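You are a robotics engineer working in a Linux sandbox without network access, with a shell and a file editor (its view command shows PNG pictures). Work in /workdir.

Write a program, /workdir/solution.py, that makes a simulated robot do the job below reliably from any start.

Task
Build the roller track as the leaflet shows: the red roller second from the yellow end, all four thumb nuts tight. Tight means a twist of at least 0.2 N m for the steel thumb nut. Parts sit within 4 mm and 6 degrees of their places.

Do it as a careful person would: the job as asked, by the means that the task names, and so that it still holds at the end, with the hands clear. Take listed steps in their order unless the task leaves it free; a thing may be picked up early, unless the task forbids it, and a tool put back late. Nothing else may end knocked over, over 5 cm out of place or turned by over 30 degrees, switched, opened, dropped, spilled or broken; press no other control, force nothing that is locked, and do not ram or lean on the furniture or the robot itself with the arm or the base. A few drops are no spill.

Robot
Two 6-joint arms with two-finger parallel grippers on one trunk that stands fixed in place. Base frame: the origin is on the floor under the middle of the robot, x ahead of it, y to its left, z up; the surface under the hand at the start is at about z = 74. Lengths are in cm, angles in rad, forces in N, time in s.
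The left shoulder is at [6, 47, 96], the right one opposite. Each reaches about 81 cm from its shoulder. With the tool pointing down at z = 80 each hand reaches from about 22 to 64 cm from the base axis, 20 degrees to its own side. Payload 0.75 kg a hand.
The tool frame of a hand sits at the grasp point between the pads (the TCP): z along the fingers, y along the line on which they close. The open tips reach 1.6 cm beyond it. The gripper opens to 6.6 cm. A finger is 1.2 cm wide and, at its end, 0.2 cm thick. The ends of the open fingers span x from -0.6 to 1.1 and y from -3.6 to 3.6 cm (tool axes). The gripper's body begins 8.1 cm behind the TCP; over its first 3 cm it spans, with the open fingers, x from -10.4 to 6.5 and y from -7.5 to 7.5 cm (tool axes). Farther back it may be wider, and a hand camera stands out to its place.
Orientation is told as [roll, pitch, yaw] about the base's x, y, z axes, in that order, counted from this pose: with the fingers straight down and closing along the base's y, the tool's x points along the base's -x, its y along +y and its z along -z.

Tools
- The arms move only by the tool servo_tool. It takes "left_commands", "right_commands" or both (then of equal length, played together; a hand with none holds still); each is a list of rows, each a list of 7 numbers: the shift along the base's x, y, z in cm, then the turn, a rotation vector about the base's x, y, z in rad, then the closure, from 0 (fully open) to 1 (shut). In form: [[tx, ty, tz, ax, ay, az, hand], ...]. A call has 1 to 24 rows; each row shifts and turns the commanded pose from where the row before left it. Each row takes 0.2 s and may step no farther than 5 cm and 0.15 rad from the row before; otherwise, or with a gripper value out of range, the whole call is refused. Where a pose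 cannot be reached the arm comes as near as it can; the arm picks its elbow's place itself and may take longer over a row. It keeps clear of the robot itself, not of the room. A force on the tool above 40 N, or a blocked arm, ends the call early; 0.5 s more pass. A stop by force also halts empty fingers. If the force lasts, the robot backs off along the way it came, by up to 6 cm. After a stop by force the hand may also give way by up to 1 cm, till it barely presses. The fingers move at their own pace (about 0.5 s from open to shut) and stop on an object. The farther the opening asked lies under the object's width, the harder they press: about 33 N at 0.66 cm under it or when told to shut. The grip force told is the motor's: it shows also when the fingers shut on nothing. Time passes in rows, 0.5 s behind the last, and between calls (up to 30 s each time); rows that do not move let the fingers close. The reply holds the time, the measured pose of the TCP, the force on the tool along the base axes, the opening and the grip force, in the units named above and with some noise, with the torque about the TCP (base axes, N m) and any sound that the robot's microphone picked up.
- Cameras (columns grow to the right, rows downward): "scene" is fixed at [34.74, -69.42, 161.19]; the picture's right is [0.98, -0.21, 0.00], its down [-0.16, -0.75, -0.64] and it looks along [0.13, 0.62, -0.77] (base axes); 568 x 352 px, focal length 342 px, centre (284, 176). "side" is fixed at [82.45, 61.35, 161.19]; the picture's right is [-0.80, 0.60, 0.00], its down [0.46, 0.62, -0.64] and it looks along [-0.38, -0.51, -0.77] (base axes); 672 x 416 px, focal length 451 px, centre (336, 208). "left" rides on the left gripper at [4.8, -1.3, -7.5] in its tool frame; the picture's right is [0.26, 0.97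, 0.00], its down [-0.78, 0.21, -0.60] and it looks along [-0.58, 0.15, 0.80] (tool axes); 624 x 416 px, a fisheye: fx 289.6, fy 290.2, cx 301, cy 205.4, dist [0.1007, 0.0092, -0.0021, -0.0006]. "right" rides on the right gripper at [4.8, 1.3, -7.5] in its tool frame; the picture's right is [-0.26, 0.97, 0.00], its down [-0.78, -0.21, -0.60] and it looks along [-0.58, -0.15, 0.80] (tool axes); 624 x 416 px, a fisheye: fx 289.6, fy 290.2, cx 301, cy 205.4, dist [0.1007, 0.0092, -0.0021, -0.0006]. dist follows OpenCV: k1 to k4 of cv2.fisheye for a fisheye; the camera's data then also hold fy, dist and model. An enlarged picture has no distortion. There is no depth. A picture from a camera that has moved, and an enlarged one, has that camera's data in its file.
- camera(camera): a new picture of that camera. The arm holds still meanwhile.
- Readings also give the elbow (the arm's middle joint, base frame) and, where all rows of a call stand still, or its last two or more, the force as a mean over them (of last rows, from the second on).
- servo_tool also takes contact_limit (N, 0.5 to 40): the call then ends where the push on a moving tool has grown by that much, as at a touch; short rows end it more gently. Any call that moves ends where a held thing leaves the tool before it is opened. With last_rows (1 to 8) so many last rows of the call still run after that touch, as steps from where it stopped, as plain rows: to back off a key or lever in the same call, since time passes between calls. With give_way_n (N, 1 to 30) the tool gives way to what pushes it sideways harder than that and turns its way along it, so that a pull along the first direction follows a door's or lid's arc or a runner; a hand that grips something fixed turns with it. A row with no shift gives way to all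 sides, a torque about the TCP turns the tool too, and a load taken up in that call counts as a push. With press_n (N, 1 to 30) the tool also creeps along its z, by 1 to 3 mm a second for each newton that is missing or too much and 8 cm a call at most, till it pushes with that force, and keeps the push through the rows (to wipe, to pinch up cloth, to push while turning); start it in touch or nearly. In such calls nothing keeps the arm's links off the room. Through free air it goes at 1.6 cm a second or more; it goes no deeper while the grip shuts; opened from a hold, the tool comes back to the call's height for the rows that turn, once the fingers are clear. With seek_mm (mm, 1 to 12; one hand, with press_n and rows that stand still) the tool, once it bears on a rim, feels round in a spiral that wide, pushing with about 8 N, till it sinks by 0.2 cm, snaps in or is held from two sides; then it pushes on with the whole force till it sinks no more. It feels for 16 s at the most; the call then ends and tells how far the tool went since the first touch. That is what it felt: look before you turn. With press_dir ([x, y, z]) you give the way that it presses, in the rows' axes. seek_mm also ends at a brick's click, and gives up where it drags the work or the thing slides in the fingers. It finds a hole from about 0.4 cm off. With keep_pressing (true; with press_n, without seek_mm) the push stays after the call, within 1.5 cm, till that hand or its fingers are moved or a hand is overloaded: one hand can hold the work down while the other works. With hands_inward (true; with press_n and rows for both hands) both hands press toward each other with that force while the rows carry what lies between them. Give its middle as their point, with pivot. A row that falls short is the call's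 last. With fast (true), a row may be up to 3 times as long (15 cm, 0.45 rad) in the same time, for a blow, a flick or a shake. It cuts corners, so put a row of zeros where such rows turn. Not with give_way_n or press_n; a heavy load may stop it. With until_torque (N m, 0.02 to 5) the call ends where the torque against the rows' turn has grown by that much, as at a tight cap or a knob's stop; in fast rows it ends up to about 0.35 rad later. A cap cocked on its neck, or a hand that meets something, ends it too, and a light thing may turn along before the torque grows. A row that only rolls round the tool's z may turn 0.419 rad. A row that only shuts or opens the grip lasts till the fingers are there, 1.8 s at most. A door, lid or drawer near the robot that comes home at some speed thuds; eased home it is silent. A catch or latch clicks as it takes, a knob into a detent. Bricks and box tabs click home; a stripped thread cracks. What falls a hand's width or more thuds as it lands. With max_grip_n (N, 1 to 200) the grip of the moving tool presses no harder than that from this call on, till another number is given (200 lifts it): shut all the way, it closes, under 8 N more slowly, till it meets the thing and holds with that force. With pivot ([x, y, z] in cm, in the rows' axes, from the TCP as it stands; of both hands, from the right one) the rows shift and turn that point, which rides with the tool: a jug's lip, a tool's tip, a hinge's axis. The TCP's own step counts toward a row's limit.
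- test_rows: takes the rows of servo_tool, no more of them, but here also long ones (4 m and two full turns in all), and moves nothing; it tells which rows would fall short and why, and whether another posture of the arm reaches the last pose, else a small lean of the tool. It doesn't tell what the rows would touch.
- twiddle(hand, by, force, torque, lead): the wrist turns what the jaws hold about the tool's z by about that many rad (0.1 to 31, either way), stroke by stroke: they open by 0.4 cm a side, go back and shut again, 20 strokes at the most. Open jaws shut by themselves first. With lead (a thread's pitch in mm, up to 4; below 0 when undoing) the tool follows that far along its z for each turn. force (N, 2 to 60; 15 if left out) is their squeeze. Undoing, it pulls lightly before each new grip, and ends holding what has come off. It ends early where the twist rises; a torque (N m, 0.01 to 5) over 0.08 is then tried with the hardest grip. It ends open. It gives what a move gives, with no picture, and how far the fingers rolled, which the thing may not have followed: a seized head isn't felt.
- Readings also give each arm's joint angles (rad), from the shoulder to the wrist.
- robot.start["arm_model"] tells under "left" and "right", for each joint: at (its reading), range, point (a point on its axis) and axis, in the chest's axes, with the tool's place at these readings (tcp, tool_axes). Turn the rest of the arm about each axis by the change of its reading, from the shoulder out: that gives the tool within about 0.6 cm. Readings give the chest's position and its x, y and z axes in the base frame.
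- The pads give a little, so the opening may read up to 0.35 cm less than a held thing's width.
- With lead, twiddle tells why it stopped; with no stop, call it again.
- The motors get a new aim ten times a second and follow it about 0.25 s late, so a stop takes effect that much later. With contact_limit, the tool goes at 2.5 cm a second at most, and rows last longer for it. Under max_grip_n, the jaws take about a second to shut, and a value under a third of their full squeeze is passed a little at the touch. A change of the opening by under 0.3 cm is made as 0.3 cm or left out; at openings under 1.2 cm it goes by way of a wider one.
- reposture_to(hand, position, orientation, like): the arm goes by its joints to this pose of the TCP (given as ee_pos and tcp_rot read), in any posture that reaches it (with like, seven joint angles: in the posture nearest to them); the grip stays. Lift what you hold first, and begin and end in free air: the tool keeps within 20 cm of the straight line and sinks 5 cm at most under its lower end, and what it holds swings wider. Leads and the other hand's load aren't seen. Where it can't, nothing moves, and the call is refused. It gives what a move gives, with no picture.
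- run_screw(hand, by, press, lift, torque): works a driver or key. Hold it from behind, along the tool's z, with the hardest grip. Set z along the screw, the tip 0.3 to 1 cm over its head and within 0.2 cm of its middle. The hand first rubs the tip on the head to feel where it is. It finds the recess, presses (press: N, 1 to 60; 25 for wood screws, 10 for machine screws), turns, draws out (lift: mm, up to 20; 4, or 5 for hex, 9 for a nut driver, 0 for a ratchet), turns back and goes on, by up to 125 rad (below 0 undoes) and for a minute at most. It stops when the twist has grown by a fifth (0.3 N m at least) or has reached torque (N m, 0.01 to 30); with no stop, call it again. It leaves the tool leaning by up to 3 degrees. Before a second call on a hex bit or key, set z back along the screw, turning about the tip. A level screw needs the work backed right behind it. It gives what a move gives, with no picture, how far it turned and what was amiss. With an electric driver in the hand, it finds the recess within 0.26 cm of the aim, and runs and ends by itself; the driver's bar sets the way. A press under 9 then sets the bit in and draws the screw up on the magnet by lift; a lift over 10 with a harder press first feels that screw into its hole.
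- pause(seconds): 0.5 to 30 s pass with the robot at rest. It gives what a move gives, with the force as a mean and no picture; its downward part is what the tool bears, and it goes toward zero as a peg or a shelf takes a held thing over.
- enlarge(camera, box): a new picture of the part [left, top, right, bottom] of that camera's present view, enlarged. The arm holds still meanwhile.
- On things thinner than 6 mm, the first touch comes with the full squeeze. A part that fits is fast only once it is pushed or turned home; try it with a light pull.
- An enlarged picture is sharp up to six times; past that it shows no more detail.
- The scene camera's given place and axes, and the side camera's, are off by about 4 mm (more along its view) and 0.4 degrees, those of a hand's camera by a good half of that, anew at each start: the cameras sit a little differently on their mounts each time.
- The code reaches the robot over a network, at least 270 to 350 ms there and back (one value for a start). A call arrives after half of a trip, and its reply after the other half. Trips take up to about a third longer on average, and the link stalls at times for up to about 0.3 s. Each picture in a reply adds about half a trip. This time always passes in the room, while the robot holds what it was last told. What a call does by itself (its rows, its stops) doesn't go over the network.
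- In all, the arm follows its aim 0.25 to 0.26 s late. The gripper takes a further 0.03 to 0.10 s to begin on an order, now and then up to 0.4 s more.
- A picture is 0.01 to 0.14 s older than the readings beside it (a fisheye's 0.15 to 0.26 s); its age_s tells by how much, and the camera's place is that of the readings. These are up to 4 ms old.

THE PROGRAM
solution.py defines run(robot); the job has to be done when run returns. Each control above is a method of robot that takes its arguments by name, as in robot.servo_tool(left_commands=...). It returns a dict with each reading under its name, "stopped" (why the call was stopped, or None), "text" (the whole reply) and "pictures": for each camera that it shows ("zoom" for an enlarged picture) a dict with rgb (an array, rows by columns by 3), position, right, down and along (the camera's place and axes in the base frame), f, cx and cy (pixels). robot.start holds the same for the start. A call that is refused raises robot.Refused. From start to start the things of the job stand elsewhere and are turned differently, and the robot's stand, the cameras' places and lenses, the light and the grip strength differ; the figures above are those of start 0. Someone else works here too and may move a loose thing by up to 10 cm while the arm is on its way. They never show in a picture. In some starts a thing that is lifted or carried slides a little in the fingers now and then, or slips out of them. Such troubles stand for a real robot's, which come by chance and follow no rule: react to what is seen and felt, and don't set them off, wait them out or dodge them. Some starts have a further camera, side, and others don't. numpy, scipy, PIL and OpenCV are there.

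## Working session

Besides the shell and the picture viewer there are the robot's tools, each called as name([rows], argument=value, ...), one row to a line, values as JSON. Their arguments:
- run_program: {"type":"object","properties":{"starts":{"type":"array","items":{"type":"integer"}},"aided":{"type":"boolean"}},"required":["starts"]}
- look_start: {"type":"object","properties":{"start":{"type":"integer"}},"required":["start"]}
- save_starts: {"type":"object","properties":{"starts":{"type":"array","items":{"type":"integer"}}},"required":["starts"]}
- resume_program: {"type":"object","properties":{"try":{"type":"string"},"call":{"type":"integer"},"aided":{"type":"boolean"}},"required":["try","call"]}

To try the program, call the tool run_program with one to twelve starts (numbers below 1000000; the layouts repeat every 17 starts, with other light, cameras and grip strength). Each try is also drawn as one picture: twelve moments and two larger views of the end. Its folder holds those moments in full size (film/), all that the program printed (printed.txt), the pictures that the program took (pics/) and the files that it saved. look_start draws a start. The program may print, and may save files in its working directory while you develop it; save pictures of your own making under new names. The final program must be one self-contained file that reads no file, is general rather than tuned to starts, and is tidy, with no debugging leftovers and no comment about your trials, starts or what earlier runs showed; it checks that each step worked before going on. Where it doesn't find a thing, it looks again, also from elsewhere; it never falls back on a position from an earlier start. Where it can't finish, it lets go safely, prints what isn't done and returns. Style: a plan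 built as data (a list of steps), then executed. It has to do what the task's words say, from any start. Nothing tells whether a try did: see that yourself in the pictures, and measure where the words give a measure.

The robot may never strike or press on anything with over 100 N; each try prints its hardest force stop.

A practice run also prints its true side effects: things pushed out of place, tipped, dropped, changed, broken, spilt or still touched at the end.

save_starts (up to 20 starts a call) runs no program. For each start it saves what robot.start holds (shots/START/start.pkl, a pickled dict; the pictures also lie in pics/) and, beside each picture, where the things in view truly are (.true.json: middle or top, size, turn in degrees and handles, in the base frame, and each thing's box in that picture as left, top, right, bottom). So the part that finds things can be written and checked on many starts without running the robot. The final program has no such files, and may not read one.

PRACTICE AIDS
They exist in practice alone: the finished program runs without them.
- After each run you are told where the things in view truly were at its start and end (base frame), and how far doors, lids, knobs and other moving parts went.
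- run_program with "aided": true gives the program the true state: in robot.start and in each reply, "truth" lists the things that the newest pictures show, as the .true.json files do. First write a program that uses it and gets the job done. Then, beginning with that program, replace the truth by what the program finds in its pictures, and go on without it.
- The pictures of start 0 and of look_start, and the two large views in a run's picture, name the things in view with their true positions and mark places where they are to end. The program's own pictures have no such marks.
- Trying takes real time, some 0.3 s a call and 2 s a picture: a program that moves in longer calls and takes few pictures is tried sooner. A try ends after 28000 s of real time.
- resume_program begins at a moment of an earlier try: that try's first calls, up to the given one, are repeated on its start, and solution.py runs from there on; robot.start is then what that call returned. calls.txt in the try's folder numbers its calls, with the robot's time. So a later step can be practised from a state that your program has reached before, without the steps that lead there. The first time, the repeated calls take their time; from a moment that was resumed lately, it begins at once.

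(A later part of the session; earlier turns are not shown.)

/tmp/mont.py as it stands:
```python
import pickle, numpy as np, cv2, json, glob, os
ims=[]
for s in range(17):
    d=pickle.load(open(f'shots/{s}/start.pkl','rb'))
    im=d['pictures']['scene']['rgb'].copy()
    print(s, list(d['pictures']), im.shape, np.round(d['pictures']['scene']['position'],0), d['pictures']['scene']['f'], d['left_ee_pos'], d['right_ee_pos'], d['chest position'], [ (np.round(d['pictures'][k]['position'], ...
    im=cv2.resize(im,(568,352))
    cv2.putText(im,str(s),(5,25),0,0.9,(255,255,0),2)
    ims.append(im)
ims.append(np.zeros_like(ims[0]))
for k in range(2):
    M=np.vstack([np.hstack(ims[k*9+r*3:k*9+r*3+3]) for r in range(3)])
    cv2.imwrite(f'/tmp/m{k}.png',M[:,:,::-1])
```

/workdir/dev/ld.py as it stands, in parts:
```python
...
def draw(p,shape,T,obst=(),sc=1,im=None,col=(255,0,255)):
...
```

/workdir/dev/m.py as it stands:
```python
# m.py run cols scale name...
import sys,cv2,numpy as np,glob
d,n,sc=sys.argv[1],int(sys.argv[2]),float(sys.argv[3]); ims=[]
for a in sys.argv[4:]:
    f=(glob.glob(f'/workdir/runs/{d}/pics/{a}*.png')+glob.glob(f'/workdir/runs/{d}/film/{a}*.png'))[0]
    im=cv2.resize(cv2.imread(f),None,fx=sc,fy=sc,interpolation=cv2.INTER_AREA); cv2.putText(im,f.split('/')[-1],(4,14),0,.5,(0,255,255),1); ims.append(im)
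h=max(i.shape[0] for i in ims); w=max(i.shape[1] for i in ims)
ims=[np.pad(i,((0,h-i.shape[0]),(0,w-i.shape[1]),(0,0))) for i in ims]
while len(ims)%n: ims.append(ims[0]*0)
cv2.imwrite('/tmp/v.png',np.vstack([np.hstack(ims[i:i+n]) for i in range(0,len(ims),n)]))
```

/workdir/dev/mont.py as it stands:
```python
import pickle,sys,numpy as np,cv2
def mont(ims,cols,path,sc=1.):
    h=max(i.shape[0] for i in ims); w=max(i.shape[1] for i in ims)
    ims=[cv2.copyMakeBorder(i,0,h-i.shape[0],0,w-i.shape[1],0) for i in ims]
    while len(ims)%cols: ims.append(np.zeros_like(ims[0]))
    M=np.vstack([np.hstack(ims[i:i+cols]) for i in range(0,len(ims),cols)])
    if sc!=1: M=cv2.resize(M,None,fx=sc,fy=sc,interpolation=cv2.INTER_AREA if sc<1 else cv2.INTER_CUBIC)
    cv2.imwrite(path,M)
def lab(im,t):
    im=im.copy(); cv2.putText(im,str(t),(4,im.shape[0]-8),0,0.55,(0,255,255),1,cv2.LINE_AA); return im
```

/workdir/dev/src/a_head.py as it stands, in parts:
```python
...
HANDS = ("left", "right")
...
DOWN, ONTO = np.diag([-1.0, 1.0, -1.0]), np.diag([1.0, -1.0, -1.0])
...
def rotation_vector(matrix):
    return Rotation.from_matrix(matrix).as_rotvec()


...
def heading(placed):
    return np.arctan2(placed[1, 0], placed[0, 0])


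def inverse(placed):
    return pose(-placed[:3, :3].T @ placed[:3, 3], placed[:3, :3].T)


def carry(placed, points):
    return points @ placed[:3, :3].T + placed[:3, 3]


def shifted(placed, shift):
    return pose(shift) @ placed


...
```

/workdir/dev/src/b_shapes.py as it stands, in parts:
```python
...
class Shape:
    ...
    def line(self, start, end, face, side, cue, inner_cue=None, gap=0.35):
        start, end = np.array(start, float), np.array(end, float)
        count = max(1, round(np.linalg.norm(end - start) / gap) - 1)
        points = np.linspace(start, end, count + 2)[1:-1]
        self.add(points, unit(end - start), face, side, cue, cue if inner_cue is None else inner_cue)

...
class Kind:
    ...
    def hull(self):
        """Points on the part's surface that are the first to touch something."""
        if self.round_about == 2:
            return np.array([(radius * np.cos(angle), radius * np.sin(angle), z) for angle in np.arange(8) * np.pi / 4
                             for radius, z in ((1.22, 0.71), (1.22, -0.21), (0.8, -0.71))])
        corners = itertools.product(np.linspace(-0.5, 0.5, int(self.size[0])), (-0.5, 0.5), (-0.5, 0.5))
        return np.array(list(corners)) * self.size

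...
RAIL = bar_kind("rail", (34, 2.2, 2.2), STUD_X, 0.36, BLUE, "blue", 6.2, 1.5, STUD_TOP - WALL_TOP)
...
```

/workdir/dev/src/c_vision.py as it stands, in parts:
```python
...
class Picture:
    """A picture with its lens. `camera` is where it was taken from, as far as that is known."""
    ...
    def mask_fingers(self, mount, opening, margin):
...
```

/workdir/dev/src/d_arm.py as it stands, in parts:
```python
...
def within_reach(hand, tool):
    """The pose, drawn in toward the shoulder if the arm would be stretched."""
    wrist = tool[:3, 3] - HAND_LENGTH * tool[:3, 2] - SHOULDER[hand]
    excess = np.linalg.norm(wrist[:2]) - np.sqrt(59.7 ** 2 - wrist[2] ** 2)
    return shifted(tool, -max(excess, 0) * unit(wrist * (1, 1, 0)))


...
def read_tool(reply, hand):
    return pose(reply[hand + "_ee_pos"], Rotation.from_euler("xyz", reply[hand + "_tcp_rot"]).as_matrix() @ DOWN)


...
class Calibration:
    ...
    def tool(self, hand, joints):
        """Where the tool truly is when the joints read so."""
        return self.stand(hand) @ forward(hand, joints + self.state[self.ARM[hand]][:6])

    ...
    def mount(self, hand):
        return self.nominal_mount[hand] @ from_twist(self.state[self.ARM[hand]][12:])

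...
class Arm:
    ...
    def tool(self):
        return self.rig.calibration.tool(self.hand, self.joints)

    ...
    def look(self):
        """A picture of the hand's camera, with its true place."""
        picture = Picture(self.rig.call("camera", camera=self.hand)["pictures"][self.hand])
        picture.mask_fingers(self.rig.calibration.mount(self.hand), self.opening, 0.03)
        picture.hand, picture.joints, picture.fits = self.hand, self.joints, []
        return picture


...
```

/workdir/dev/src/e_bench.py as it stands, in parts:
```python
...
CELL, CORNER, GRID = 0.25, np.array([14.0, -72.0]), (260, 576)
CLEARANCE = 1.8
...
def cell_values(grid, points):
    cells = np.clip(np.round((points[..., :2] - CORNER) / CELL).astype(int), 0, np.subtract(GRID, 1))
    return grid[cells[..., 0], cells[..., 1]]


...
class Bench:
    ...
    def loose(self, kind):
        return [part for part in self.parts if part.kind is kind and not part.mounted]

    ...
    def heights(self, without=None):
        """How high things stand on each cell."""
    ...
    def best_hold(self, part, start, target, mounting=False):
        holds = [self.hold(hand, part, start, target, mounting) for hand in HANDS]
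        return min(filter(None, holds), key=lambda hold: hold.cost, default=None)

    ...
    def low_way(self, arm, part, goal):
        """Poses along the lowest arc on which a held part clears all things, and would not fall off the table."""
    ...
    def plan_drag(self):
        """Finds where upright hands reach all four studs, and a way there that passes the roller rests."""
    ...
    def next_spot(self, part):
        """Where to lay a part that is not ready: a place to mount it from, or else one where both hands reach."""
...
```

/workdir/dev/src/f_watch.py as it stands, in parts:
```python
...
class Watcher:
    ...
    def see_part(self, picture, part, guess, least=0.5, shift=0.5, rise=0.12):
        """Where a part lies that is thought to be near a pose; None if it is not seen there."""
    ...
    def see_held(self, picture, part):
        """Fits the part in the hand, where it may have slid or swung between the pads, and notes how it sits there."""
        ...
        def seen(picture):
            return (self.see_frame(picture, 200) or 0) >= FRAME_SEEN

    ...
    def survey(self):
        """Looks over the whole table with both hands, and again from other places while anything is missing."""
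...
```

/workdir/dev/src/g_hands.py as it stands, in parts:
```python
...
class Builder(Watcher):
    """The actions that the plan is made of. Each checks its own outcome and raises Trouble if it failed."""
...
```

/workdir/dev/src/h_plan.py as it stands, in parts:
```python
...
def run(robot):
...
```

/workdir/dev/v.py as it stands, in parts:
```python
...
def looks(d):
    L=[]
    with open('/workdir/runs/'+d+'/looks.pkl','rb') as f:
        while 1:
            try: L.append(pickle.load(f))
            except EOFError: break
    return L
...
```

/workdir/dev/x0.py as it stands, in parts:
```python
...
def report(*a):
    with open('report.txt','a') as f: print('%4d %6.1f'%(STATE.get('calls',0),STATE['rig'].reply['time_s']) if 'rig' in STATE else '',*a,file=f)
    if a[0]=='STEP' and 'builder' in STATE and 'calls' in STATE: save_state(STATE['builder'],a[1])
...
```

View /tmp/v.png

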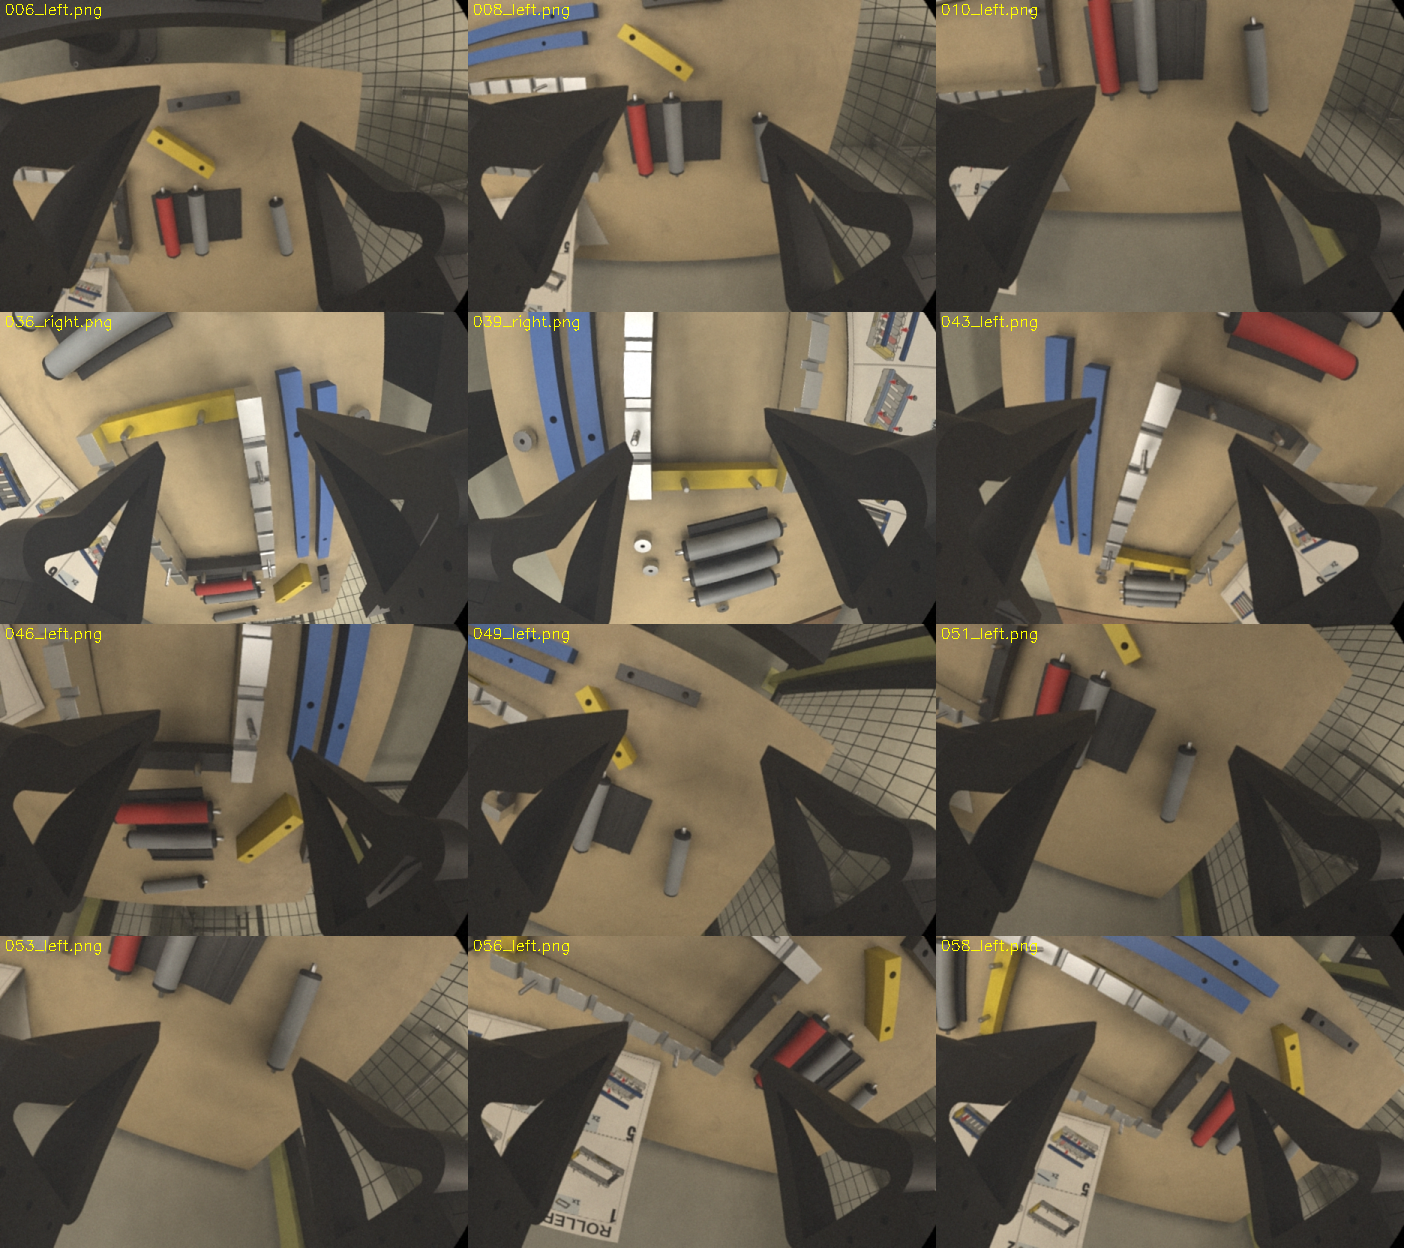

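```bash
cd /workdir/runs/024_start1005 && sed -n 76,100p calls.txt | tr '\n' ';'; python /workdir/dev/m.py 024_start1005 3 0.75 079_ 084_ 088_ 097_ 03_108 04_159
```

```text
76 150.2 s servo_tool;77 151.4 s servo_tool;78 153.1 s servo_tool;79 154.3 s servo_tool;80 154.6 s camera;81 159.3 s servo_tool;82 164.9 s servo_tool;83 165.9 s servo_tool;84 166.3 s camera;85 167.8 s servo_tool;86 168.8 s servo_tool;87 169.9 s servo_tool;88 171.0 s servo_tool;89 172.4 s servo_tool;90 173.6 s servo_tool;91 173.9 s camera;92 179.9 s servo_tool;93 185.2 s servo_tool;94 185.5 s camera;95 186.8 s servo_tool;96 187.9 s servo_tool;97 188.9 s servo_tool;98 190.0 s servo_tool;99 191.2 s servo_tool;100 192.9 s servo_tool;
```

View /tmp/v.png

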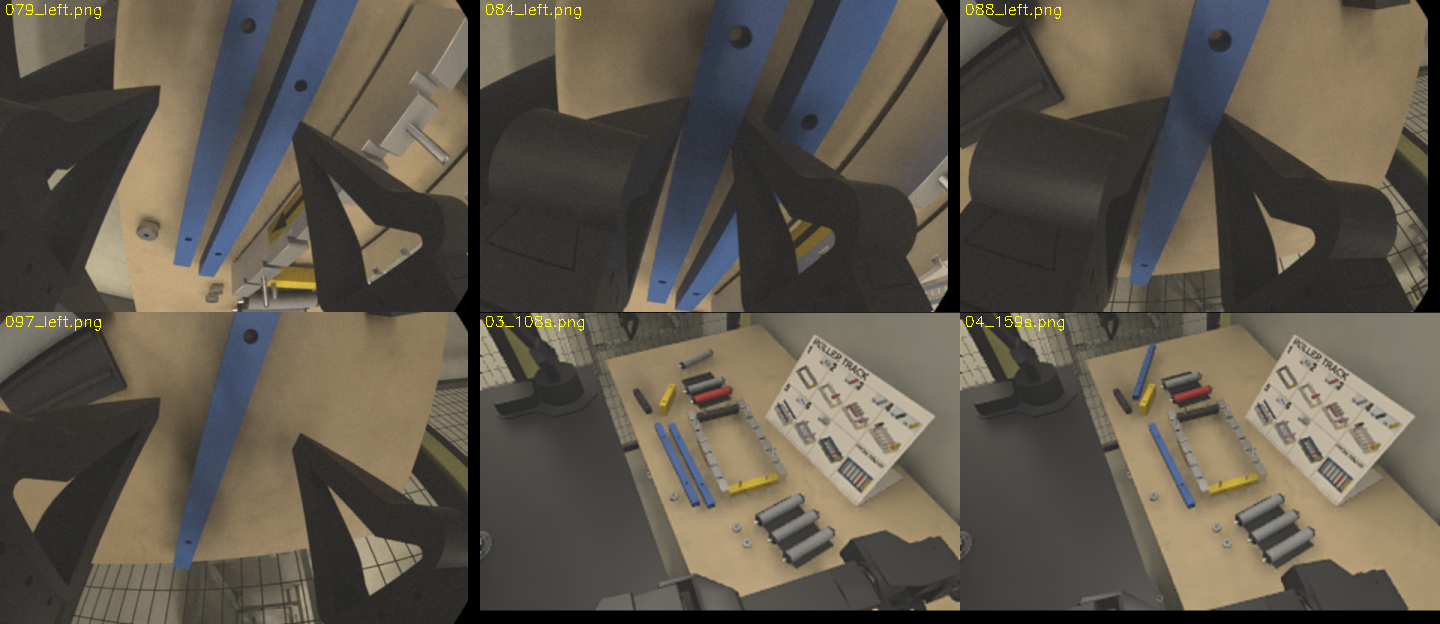

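save_starts(starts=[1005])

```text
shots/1005: start.pkl, pics/000_scene.true.json, pics/000_right.true.json, pics/000_left.true.json, pics/000_side.true.json
```

```bash
cd /workdir/dev && cat ld.py q4.py | head -60; ls /workdir/runs/024_start1005/pics/00[06]*
```

```text
import glob,pickle,sys,time
for f in sorted(glob.glob('/workdir/dev/src/*.py')): exec(compile(open(f).read(),f,'exec'))
from mont import *
np.set_printoptions(precision=2,suppress=True,linewidth=200)
def draw(p,shape,T,obst=(),sc=1,im=None,col=(255,0,255)):
    if im is None:
        im=np.clip(p.rgb,0,255).astype(np.uint8)[:,:,::-1].copy(); 
        im=cv2.resize(im,None,fx=sc,fy=sc,interpolation=cv2.INTER_CUBIC)
        cs,_=cv2.findContours(cv2.resize(p.blind,None,fx=sc,fy=sc,interpolation=0),cv2.RETR_LIST,cv2.CHAIN_APPROX_SIMPLE); cv2.drawContours(im,cs,-1,(0,200,0),1)
    if shape is not None:
        o=Outline(p,shape,T,obst)
        for u in o.pixels: cv2.circle(im,tuple(np.round(((u+.5)*sc-.5)*16).astype(int)),9,col,-1,cv2.LINE_AA,4)
    return im
def plot(series,w=900,h=260,title=''):
    im=np.full((h,w,3),255,np.uint8); lo=min(np.min(s) for s in series); hi=max(np.max(s) for s in series)+1e-9
    for s,c in zip(series,[(0,0,0),(0,0,255),(255,0,0),(0,160,0),(200,0,200),(0,150,200)]):
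        P=np.c_[np.linspace(30,w-10,len(s)),h-15-(np.array(s)-lo)/(hi-lo)*(h-30)].astype(np.int32); cv2.polylines(im,[P],False,c,1,cv2.LINE_AA)
        for p in P: cv2.circle(im,tuple(p),2,c,-1)
    cv2.putText(im,'%.1f %s'%(hi,title),(0,12),0,.45,(0,0,0)); cv2.putText(im,'%.1f'%lo,(0,h-3),0,.45,(0,0,0)); return im
from ld import *
from v import looks
def pic(m):
    s=dict(m['shot']); s['rgb']=cv2.imdecode(s['rgb'],1); p=Picture(s); p.mask_fingers(m['mount'],m['opening'],0.03); p.hand=m['hand']; p.joints=m['joints']; p.fits=[]; return p
def nut2(rd=1.2,zd=-0.2,rc=0.62,top=0.71,bot=-0.71):
    shape = Shape()
    shape.ring(top * Z, Z, rd-0.03, "rim", ANY, count=48)
    shape.ring(top * Z, Z, 0.3, "hole", LIGHT, count=24)
    shape.rod((zd+0.1) * Z, (top-0.15) * Z, rd,gap=.15)
    shape.ring(zd * Z, -Z, rd-0.03, "rim", ANY, count=36)
    shape.rod((bot+.08) * Z, (zd-0.08) * Z, rc,gap=.12)
    shape.ring(bot * Z, -Z, rc, "rim", ANY, count=24)
    shape.ring(bot * Z, -Z, 0.3, "hole", LIGHT, count=16)
    shape.boxes+=[((-0.83, -0.83, zd), (0.83, 0.83, top)),((-1.1, -0.45, zd), (1.1, 0.45, top)),((-.45, -1.1, zd), (.45, 1.1, top)),((-.45,-.45,bot),(.45,.45,zd))]
    return shape
if __name__=='__main__':
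    L={m['call']:m for m in looks('017_start202')}; ims=[]
    for c in (210,300):
        m=L[c]; p=pic(m); V=inverse(m['camera']); best=None
        for yaw in np.arange(0,6.28,.52):
            g=V@flat(26.2,-3.9,yaw,75.22)@pose(axes=rotation(np.pi/2*Y))
            f=search_shape(p,nut2(),g,spread((.1,.5,.5),(.25,.02,.001)))
            if best is None or f.quality>best.quality: best=f
        print(best.quality,best.count,m['camera']@best.placed)
        for sh in (None,nut2()):
            im=draw(p,sh,best.placed,sc=8); u=(p.project(best.placed[:3,3])*8).astype(int); ims.append(im[u[1]-300:u[1]+300,u[0]-300:u[0]+300])
    mont(ims,2,'/tmp/v.png',0.9)
/workdir/runs/024_start1005/pics/000_left.json
/workdir/runs/024_start1005/pics/000_left.png
/workdir/runs/024_start1005/pics/000_right.json
/workdir/runs/024_start1005/pics/000_right.png
/workdir/runs/024_start1005/pics/000_scene.json
/workdir/runs/024_start1005/pics/000_scene.png
/workdir/runs/024_start1005/pics/000_side.json
/workdir/runs/024_start1005/pics/000_side.png
/workdir/runs/024_start1005/pics/006_left.json
/workdir/runs/024_start1005/pics/006_left.png
```

```bash
cd /workdir/dev && cat > fk.py <<'P'
# fake robot that replays the pictures of an unaided run (valid as long as the program looks in the same order)
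from ld import *
import ld,json
def rep(*a): print(*a)
ld.report=rep
class Fake:
    class Refused(Exception): pass
    def __init__(s,run):
        n=int(run.split('start')[1]); s.start=pickle.load(open(f'/workdir/shots/{n}/start.pkl','rb')); s.reply=dict(s.start)
        s.files=[f for f in sorted(glob.glob(f'/workdir/runs/{run}/pics/*.png'),key=lambda f:int(f.split('/')[-1].split('_')[0])) if '/000_' not in f]
        s.mount={h:inverse(read_tool(s.start,h))@Picture(s.start['pictures'][h]).camera for h in HANDS}; s.pics=[]
    def move(s,**k): return {**s.reply,'stopped':None}
    servo_tool=reposture_to=move
    def camera(s,camera):
        f=s.files.pop(0); assert camera in f,(f,camera); shot=json.load(open(f[:-4]+'.json')); shot['rgb']=cv2.imread(f)[:,:,::-1].copy()
        T=Picture(shot).camera@inverse(s.mount[camera]); s.reply={**s.reply,camera+'_ee_pos':T[:3,3],camera+'_tcp_rot':Rotation.from_matrix(T[:3,:3]@DOWN).as_euler('xyz')}
        return {**s.reply,'pictures':{camera:shot},'stopped':None}
def showmap(w):
    H=np.maximum(w.bench.heights(),w.bench.ground); im=cv2.applyColorMap((np.clip((H-74)/8,0,1)**.5*255).astype(np.uint8),2); im[w.bench.table==0]//=3
    return im[::-1,::-1].copy()
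if __name__=='__main__':
    b=Builder(Fake(sys.argv[1])); keep=[]
    ts=b.take_stock
    def ts2(P,t): keep.append(list(P)); ts(P,t); print([(p.kind.name,None if p.placed is None else p.placed[:3,3].round(1).tolist()) for p in b.bench.parts])
    b.take_stock=ts2; b.survey(); cv2.imwrite('/tmp/v.png',cv2.resize(showmap(b),None,fx=2,fy=2))
    del b.take_stock
P
python fk.py 024_start1005 | grep -v "^  frame"
```

```text
  guess left 0.70 [49.25  9.75] -95
  candidate rail 1.00 [34.75 11.25]
  part rail q 0.88 n 283 [-1.17 -0.59 -0.41  2.6  -1.07  3.79]
  candidate rail 0.98 [31.   13.25]
  part rail q 1.00 n 240 [ 0.97  1.02 -0.07 -0.09 -1.18 16.05]
  candidate end stop 0.96 [37.25 40.  ]
  part end stop q 0.87 n 142 [ 0.4  -3.95 -0.36  0.78 -0.05 -7.67]
  candidate red roller 0.98 [53. 36.]
  part red roller q 0.83 n 137 [-4.46  2.75  1.14 -0.01 -3.11 35.95]
  candidate plain roller 0.98 [ 52.25 -20.75]
  part plain roller q 0.91 n 136 [-4.81  0.45  0.39  0.   -2.73 -8.14]
  candidate plain roller 0.95 [ 51.5 -15. ]
  part plain roller q 0.90 n 136 [-4.9   2.98  0.68  0.   -2.48 -8.43]
  candidate plain roller 0.95 [ 53.   -26.75]
  part plain roller q 0.93 n 137 [-4.19  0.12 -1.2   0.   -2.28 -9.26]
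  candidate plain roller 0.54 [ 77.25 -15.5 ]
  part plain roller q 0.39 n 140 [ 4.    2.39 -1.69  0.01  1.88 61.98]
  candidate plain roller 0.48 [ 69.5 -14.5]
  part plain roller q 0.41 n 138 [ -0.01 -11.49   4.15   0.     0.13   4.85]
  candidate plain roller 0.41 [77.5  7.5]
  part plain roller q 0.42 n 140 [-3.49  5.84 -2.46 -0.    0.1   3.84]
  candidate plain roller 0.41 [ 73.25 -20.  ]
  part plain roller q 0.34 n 133 [  2.03  -0.27  -0.76  -0.    -0.23 -35.15]
  candidate plain roller 0.41 [68.  -3.5]
  part plain roller q 0.44 n 142 [ -3.36 -10.82   4.06   0.     0.39   2.8 ]
  candidate plain roller 0.39 [ 23.25 -54.  ]
  part plain roller q 0.14 n 140 [-5.61 -4.23 -0.19 -0.   -0.15 22.27]
  candidate plain roller 0.38 [ 72. -17.]
  part plain roller q 0.18 n 138 [ 3.2  -4.04  0.77  0.    0.3  -0.84]
  candidate plain roller 0.37 [52.5 42. ]
  part plain roller q 0.91 n 137 [-1.98  0.19  0.19  0.   -1.35 36.37]
  candidate plain roller 0.37 [22.5  56.25]
  part plain roller q 0.09 n 140 [ 0.41 -1.39 -0.22  0.    0.06 -5.74]
  candidate plain roller 0.36 [72.75 20.5 ]
  part plain roller q 0.46 n 132 [ 0.86 -3.05  0.28 -0.   -0.17  2.26]
  candidate entry block 0.95 [29.25 43.75]
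  part entry block q 0.99 n 113 [-0.01  0.66  0.38 -0.13  0.08 23.27]
  candidate thumb nut 1.00 [ 38.25 -14.75]
  part thumb nut q 0.93 n 96 [ 0.85  2.65 -0.36  0.01  0.37  0.  ]
  candidate thumb nut 1.00 [ 51. -34.]
  part thumb nut q 0.96 n 96 [-0.7  -0.43 -0.39 -0.82  0.42  0.  ]
  candidate thumb nut 1.00 [26.5  1. ]
  part thumb nut q 0.92 n 96 [-0.39  2.68  0.04 -0.36  0.17 -0.  ]
  candidate thumb nut 1.00 [ 38.75 -19.75]
  part thumb nut q 0.91 n 98 [ 0.45  1.01 -0.26  0.25  0.36  0.  ]
[('red roller', [52.6, 36.3, 76.0]), ('plain roller', [52.6, -26.8, 75.8]), ('plain roller', [51.8, -20.8, 75.9]), ('plain roller', [51.0, -14.8, 76.0]), ('plain roller', [52.3, 42.0, 75.9]), ('plain roller', None), ('end stop', [37.6, 39.8, 76.3]), ('entry block', [29.2, 43.7, 75.3]), ('rail', [30.9, 13.3, 75.1]), ('rail', [34.8, 11.1, 75.1]), ('thumb nut', [26.5, 1.3, 74.7]), ('thumb nut', [38.3, -14.5, 74.7]), ('thumb nut', [38.8, -19.6, 74.7]), ('thumb nut', [50.9, -34.0, 74.7])]
  candidate rail 1.00 [34.75 11.25]
  part rail q 0.88 n 283 [-1.06 -0.73 -0.36  2.45 -1.    3.92]
  candidate rail 0.98 [31.   13.25]
  part rail q 1.00 n 240 [ 1.06  0.89 -0.02 -0.09 -1.32 16.18]
  candidate end stop 0.95 [37.5  40.25]
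  part end stop q 0.87 n 142 [-3.   -3.31 -0.34  0.8  -0.12 -7.47]
  candidate red roller 0.98 [53. 36.]
  part red roller q 0.82 n 137 [-4.28  2.95  1.17 -0.01 -3.17 35.88]
  candidate plain roller 0.97 [ 52.25 -20.75]
  part plain roller q 0.89 n 136 [-4.81  1.22  1.37  0.   -2.   -8.65]
  candidate plain roller 0.97 [ 53.   -26.75]
  part plain roller q 0.93 n 137 [-4.26  1.03 -0.27  0.   -2.56 -9.04]
  candidate plain roller 0.95 [ 51.5  -14.75]
  part plain roller q 0.90 n 136 [-5.13  0.55  0.73  0.   -2.5  -8.76]
  candidate plain roller 0.66 [55.75 59.5 ]
  part plain roller q 0.77 n 122 [-1.28  0.52 -3.5  -0.    2.28 15.13]
  candidate plain roller 0.53 [ 77.25 -15.5 ]
  part plain roller q 0.40 n 139 [ 3.95  2.26 -1.63  0.01  1.84 60.85]
  candidate plain roller 0.48 [ 69.5 -14.5]
  part plain roller q 0.41 n 138 [ -0.05 -11.63   4.19   0.     0.12   4.24]
  candidate plain roller 0.47 [52.5  41.75]
  part plain roller q 0.91 n 137 [-1.96  2.78  0.17 -0.   -1.38 36.35]
  candidate entry block 0.98 [29.25 43.75]
  part entry block q 0.78 n 134 [-0.39  0.52  0.45 -2.21  0.41 24.35]
  candidate thumb nut 1.00 [ 51. -34.]
  part thumb nut q 0.81 n 107 [-0.23  1.    0.09 -0.2  -0.22  0.  ]
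  candidate thumb nut 1.00 [26.5  1. ]
  part thumb nut q 0.92 n 96 [-0.34  2.71  0.04 -0.37  0.17 -0.  ]
  candidate thumb nut 1.00 [ 38.75 -19.75]
  part thumb nut q 0.93 n 96 [ 0.69  1.23 -0.31  0.1   0.23  0.  ]
  candidate thumb nut 0.99 [ 38.25 -14.75]
  part thumb nut q 1.00 n 95 [ 1.13  2.88 -0.3  -0.07 -0.09  0.  ]
[('red roller', [52.6, 36.3, 76.0]), ('plain roller', [52.6, -26.7, 75.9]), ('plain roller', [51.8, -20.7, 76.0]), ('plain roller', [51.0, -14.8, 76.0]), ('plain roller', [52.3, 42.0, 75.9]), ('plain roller', [55.6, 59.5, 75.6]), ('end stop', [37.6, 39.8, 76.3]), ('entry block', [29.2, 43.7, 75.3]), ('rail', [30.9, 13.4, 75.1]), ('rail', [34.8, 11.1, 75.1]), ('thumb nut', [26.5, 1.3, 74.7]), ('thumb nut', [38.4, -14.5, 74.7]), ('thumb nut', [38.8, -19.6, 74.7]), ('thumb nut', [51.0, -33.9, 74.7])]
```

View /tmp/v.png

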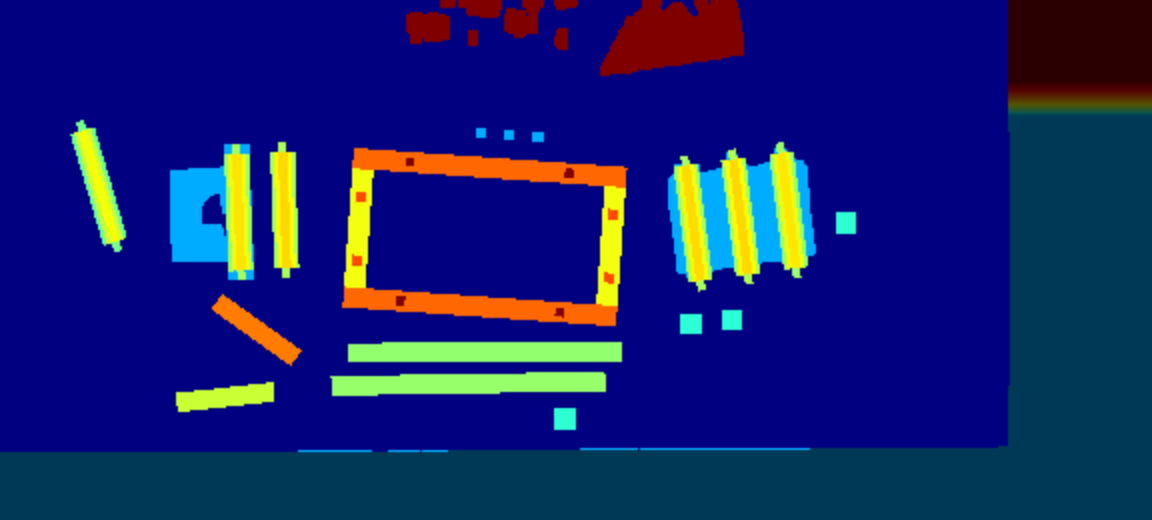

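```bash
cd /workdir/dev && cat > t20.py <<'P'
from fk import *
ld.report=lambda *a:None
b=Builder(Fake('024_start1005')); b.survey(); ld.report=rep
b.bench.plan_drag(); part=sorted(b.bench.loose(RAIL),key=lambda p:p.placed[0,3])[0]
cost,spot=b.bench.next_spot(part); print(spot[:3,3],np.degrees(heading(spot)))
hold=b.bench.best_hold(part,part.placed,spot); arm=b.rig.arms[hold.hand]
p=arm.look(); seen=b.see_part(p,part,part.placed,.42,.6,.2); take=seen@inverse(part.placed)@hold.take; part.placed=seen
b.rig.robot.reply['left_grip_width']=2.13
p=arm.look(); part.held=inverse(arm.tool)@part.placed; part.held[1,3]=0; b.see_held(p,part); h0=part.held.copy()
print('tool',arm.tool[:3,3],'part',(arm.tool@part.held)[:3,[0,3]].T)
goal=within_reach(arm.hand,shifted(hold.leave,(CLEARANCE+.3)*Z)); tools=b.bench.low_way(arm,part,goal)
p=arm.look(); b.see_held(p,part); h1=part.held
print('end tool',arm.tool[:3,3],'goal',goal[:3,3],rotation_vector(arm.tool[:3,:3]@goal[:3,:3].T),'part',(arm.tool@part.held)[:3,[0,3]].T)
H=b.bench.heights(); hull=RAIL.hull(); im=cv2.resize(showmap(b),None,fx=2,fy=2)
for t in tools:
    o=[]
    for h in (h0,h1):
        q=carry(t@h,hull); g=q[:,2]-cell_values(H,q); o+=[g.min(),*q[g.argmin()]]
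    print(t[:3,3],np.array(o))
    e=carry(t@h0,np.array([(-17,0,0),(17,0,0.)]))[:,:2]; u=((np.array(GRID)-(e-CORNER)/CELL)*2)[:,::-1].astype(int); cv2.line(im,tuple(u[0]),tuple(u[1]),(255,255,255),1)
cv2.imwrite('/tmp/v.png',im)
P
python t20.py
```

```text
[40.5 60.  75.1] 59.99999999999999
  part rail q 0.98 n 200 [ 0.59 -0.24  1.31 -1.27 -7.18  0.69]
  held rail q 0.70 n 66 [ -0.26   0.44   0.57  -0.13 -13.01   5.87] [-6.21  0.01  1.19] holes 0.44
tool [30.86 19.59 76.52] part [[-0.01  1.   -0.  ]
 [30.97 13.39 75.26]]
  held rail q 0.72 n 61 [-0.76 -0.49  1.39 -1.04 41.97 16.78] [-6.28 -0.15  1.6 ] holes 0.62
end tool [38.93 53.08 78.45] goal [37.5  54.8  78.65] [0.   0.   0.01] part [[-0.51 -0.86  0.02]
 [42.17 58.46 76.85]]
[30.86 19.59 84.13] [ 7.69 29.68 30.37 81.69  6.72 29.62 -3.62 80.72]
[30.84 20.37 86.13] [ 9.69 29.3  31.11 83.69  8.73 30.38 -2.86 82.73]
[30.72 22.3  88.13] [ 9.65 33.65  8.63 85.81  8.57 34.41 -0.65 84.74]
[30.51 24.17 88.13] [ 9.63 33.7  14.82 85.8   8.58 33.97  1.18 84.74]
[30.22 25.97 88.13] [ 9.63 33.89 17.91 85.8   8.59 35.62  3.36 84.75]
[29.88 27.69 86.13] [ 5.08 39.23  7.55 83.88  3.97 39.22  6.41 82.77]
[29.49 29.33 85.61] [ 4.55 39.58 11.89 83.35  3.45 40.6   8.91 82.25]
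[29.08 30.87 87.61] [ 6.55 40.06 15.22 85.35  5.46 39.98 10.34 84.26]
[28.65 32.32 87.84] [ 6.79 40.31 18.48 85.59  5.7  41.25 12.78 84.5 ]
[28.24 33.67 87.92] [ 6.86 40.35 21.64 85.66  5.82 41.78 16.05 84.62]
[27.85 34.92 87.99] [ 6.93 40.19 24.67 85.73  5.94 42.1  19.23 84.74]
[27.5  36.08 87.99] [ 6.94 40.66 26.91 85.74  5.98 42.23 22.31 84.78]
[27.2  37.15 87.99] [ 6.95 40.71 26.73 85.75  6.02 42.21 25.27 84.82]
[26.97 38.14 85.99] [ 4.97 42.21 28.39 83.77  4.06 42.04 28.08 82.86]
[26.82 39.05 85.15] [ 4.27 34.36 36.88 82.83  3.76 35.25 36.26 82.33]
[26.76 39.9  85.14] [ 4.26 33.72 36.3  82.83  3.72 35.59 35.4  82.29]
[26.79 40.69 83.87] [ 3.   35.03 37.43 81.57  2.42 37.55 38.8  80.99]
[26.92 41.44 83.94] [ 3.09 36.42 38.71 81.65  2.46 38.82 40.28 81.03]
[27.16 42.16 83.94] [ 3.09 36.86 40.25 81.66  2.44 40.14 41.9  81.  ]
[27.51 42.87 83.94] [ 3.11 38.36 41.78 81.67  2.41 41.49 43.69 80.98]
[27.95 43.58 83.93] [ 3.12 39.89 43.49 81.69  2.44 40.94 43.31 81.01]
[28.5  44.3  83.85] [ 3.04 40.4  45.22 81.61  2.4  40.44 44.97 80.96]
[29.14 45.04 83.84] [ 4.79 27.95 43.63 81.43  4.64 29.46 46.22 81.29]
[29.87 45.82 83.61] [ 4.55 28.07 46.39 81.2   4.41 30.08 47.02 81.06]
[30.67 46.64 82.9 ] [ 3.83 27.9  46.64 80.47  3.73 29.84 47.46 80.38]
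[31.53 47.52 82.9 ] [ 3.79 28.03 44.36 80.44  2.75 48.82 57.94 79.8 ]
[32.45 48.47 82.89] [ 3.77 28.37 44.45 80.41  2.78 49.12 57.91 79.83]
[33.4  49.49 82.87] [ 3.72 28.07 43.85 80.37  3.81 29.13 47.55 80.46]
[34.36 50.58 82.65] [ 3.48 28.78 43.8  80.12  3.61 29.51 47.59 80.26]
[35.33 51.75 81.93] [ 2.72 28.97 42.99 79.37  2.92 30.05 47.61 79.56]
[36.28 53.   81.93] [ 2.72 28.93 45.05 79.36  2.97 30.11 46.79 79.62]
[37.19 54.32 81.94] [ 5.36 30.54 45.78 79.36  4.81 48.91 74.44 78.81]
[37.5  54.8  81.94] [ 5.36 31.11 46.07 79.36  4.81 48.62 75.26 78.81]
```

View /tmp/v.png

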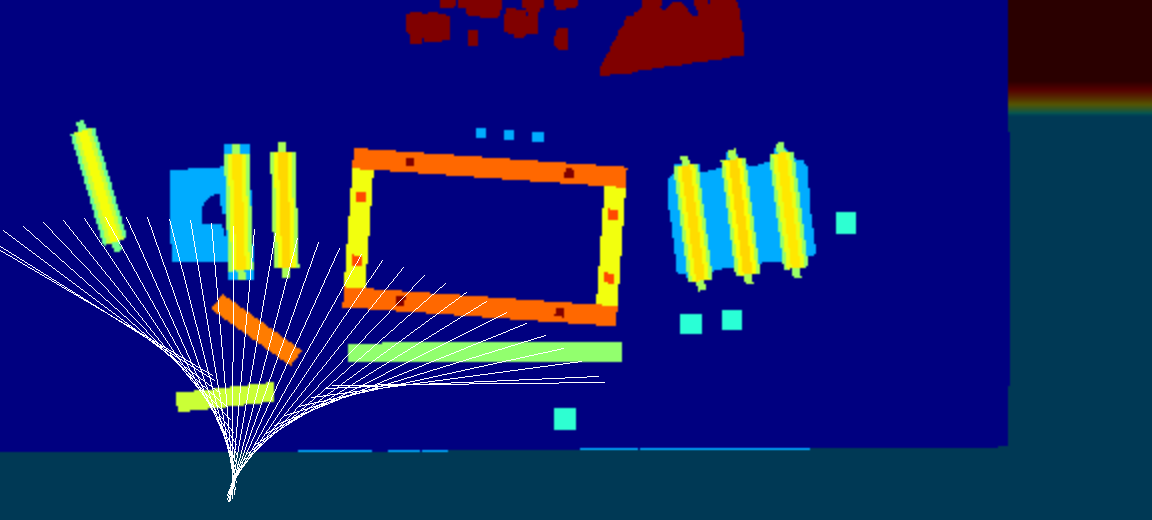

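```bash
cd /workdir/dev && cat >> t20.py <<'P'
ims=[]
b2=Fake('024_start1005')
for name,h in (('084',h0),('088',h1)):
    f=glob.glob(f'/workdir/runs/024_start1005/pics/{name}_left.png')[0]; s=json.load(open(f[:-4]+'.json')); s['rgb']=cv2.imread(f)[:,:,::-1].copy(); p=Picture(s); p.mask_fingers(b.calibration.mount('left'),2.13,.03)
    ims.append(draw(p,RAIL.shape,inverse(b.calibration.mount('left'))@h,sc=2)[:,300:900])
cv2.imwrite('/tmp/v.png',np.hstack(ims))
P
python t20.py >/dev/null; cat > t21.py <<'P'
from q4 import *
import os
for run in sorted(os.listdir('/workdir/runs')):
    if run[:3] not in('021','022','023'): continue
    L=looks(run); out=[]; prev=None
    for m in L:
        H=[(i,p) for i,p in enumerate(m['parts']) if p[2] is not None]
        if not H or H[0][1][0]!='rail': prev=None; continue
        tool=m['camera']@inverse(m['mount']); T=[t for t in m['truth'] or [] if t['name']=='guide rail']
        if not T: continue
        c=min((carry(inverse(tool),np.array(t['centre'])) for t in T),key=np.linalg.norm)
        if prev is None: prev=c; out.append('|')
        else: out.append('%d'%round(10*(c[2]-prev[2])))
    F=[l.split() for l in open(f'/workdir/runs/{run}/report.txt') if ' opening' in l]
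    print(run[-3:],'F',F[0][4],' '.join(out))
P
python t21.py
```

```text
307 F 31.0 | 5 | 2 | -2 | 2 | -3 -2 -2 | -1 -1 0
308 F 23.4 | 5 | 0 | -1
309 F 33.0 | 2 | -1 | -2 -1 -1 | 0 -1 1
310 F 27.0 | 1 | -1
311 F 30.0 | 1 | 1 | -2 -2 -2 | -1 0 -1
312 F 30.1 | -1 | 0 | -2 -1 -1 | -2 -2 -3 -3 -2 -2 -3 -2
313 F 23.7 | 1 | 0 | 0 0 -14 | 0 1 0 | 0 1 1
314 F 27.0 | -1 | -1 | -1 -1 -1 | 0 1 1
315 F 28.1 | | -1 | | -1 -1 -1 | 1 1 0
316 F 32.6 | 0 | 3 | -3 -1 -2 | 5 3 4 4 4
317 F 32.7 | | | 8 | 1 | 4 4 3 | -1 -1 -1 -1
318 F 33.2 | 1 | 0 | -1 1 -1 | -1 0 -1
404 F 25.4 | 1 | 0 | 0 -1 0 2 2 | 0 0 1 1 2 3
405 F 32.3 | 2 | 1 | -1 -1 -2 -1 | -1 -1 0 -1
406 F 33.4 | 0 | 0 | 0 0 0 -1 | 0 -1 0 1 1
407 F 21.9 | 0 | 0 | 0 -1 1 0 | 1 2 2 1
408 F 23.8 | 2 | 2 | 0 -1 -1 -1 | | 5 2 2 1 1 1 3
409 F 33.2 | 2 | 7 | -2 -2 -2 -2 | 1 0 0 1
410 F 32.4 | 6 | 0 | 1 -1 0 0 | 1 0 2 0
411 F 32.9 | 1 | 2 | 1 -1 0 0 | -2 -1 0 -3 -4 -4
412 F 26.6 | 0 | -1 | 1 1 1 2 3 3 | 0 -1 0 0 1 1
413 F 32.9 | 3 | 1 | -1 -1 0 -1 | -2 -2 -1 -2 -1
414 F 32.6 | 1 | 1 | 0 0 -1 0 | 0 0 -1 -1
415 F 32.6 | 0 | 0 | 0 -1 0 1 0 | 2 1 0 0 0
416 F 32.9 | 0 | 0 | 1 0 0 2 | 1 0 0 5 7 5 5 4
417 F 32.8 | -1 | 1 | -1 -1 -1 -1 | 1 0 1 -1
418 F 33.6 | 1 | 2 | 0 -2 -1 -1 | 0 0 0 1 1 1
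419 F 33.0 | 1 | 2 | 1 0 0 0 | 0 -1 -1 1 1 1
420 F 30.8 | 1 | 2 | 0 -1 0 0 | 0 1 1 2 2
421 F 32.9 | 0 | 0 | 0 -1 -1 0 1 | 1 -4 -3 -3 -4 -3 -3 -3 -3 -2 -2 -2 -1
422 F 31.8 | 1 | 1 | -1 -2 0 1 0 | 0 -1 -1 -1
423 F 24.1 | 2 | -1 | 0 -2 0 3 2 | 1 0 0 0
424 F 29.0 | 1 | 1 | -1 -1 4 7 8 | 0 0 0 0
425 F 30.8 | 7 | 3 | 3 2 4 1 2 2 | 0 -1 -1 0 0 1
426 F 33.1 | 3 | 2 | 0 -1 -1 1 1 -1 | -1 -2 -2 0 0 0
427 F 32.9 | 6 | 1 | -2 -3 0 2 3 | 0 -2 -2 -1
```

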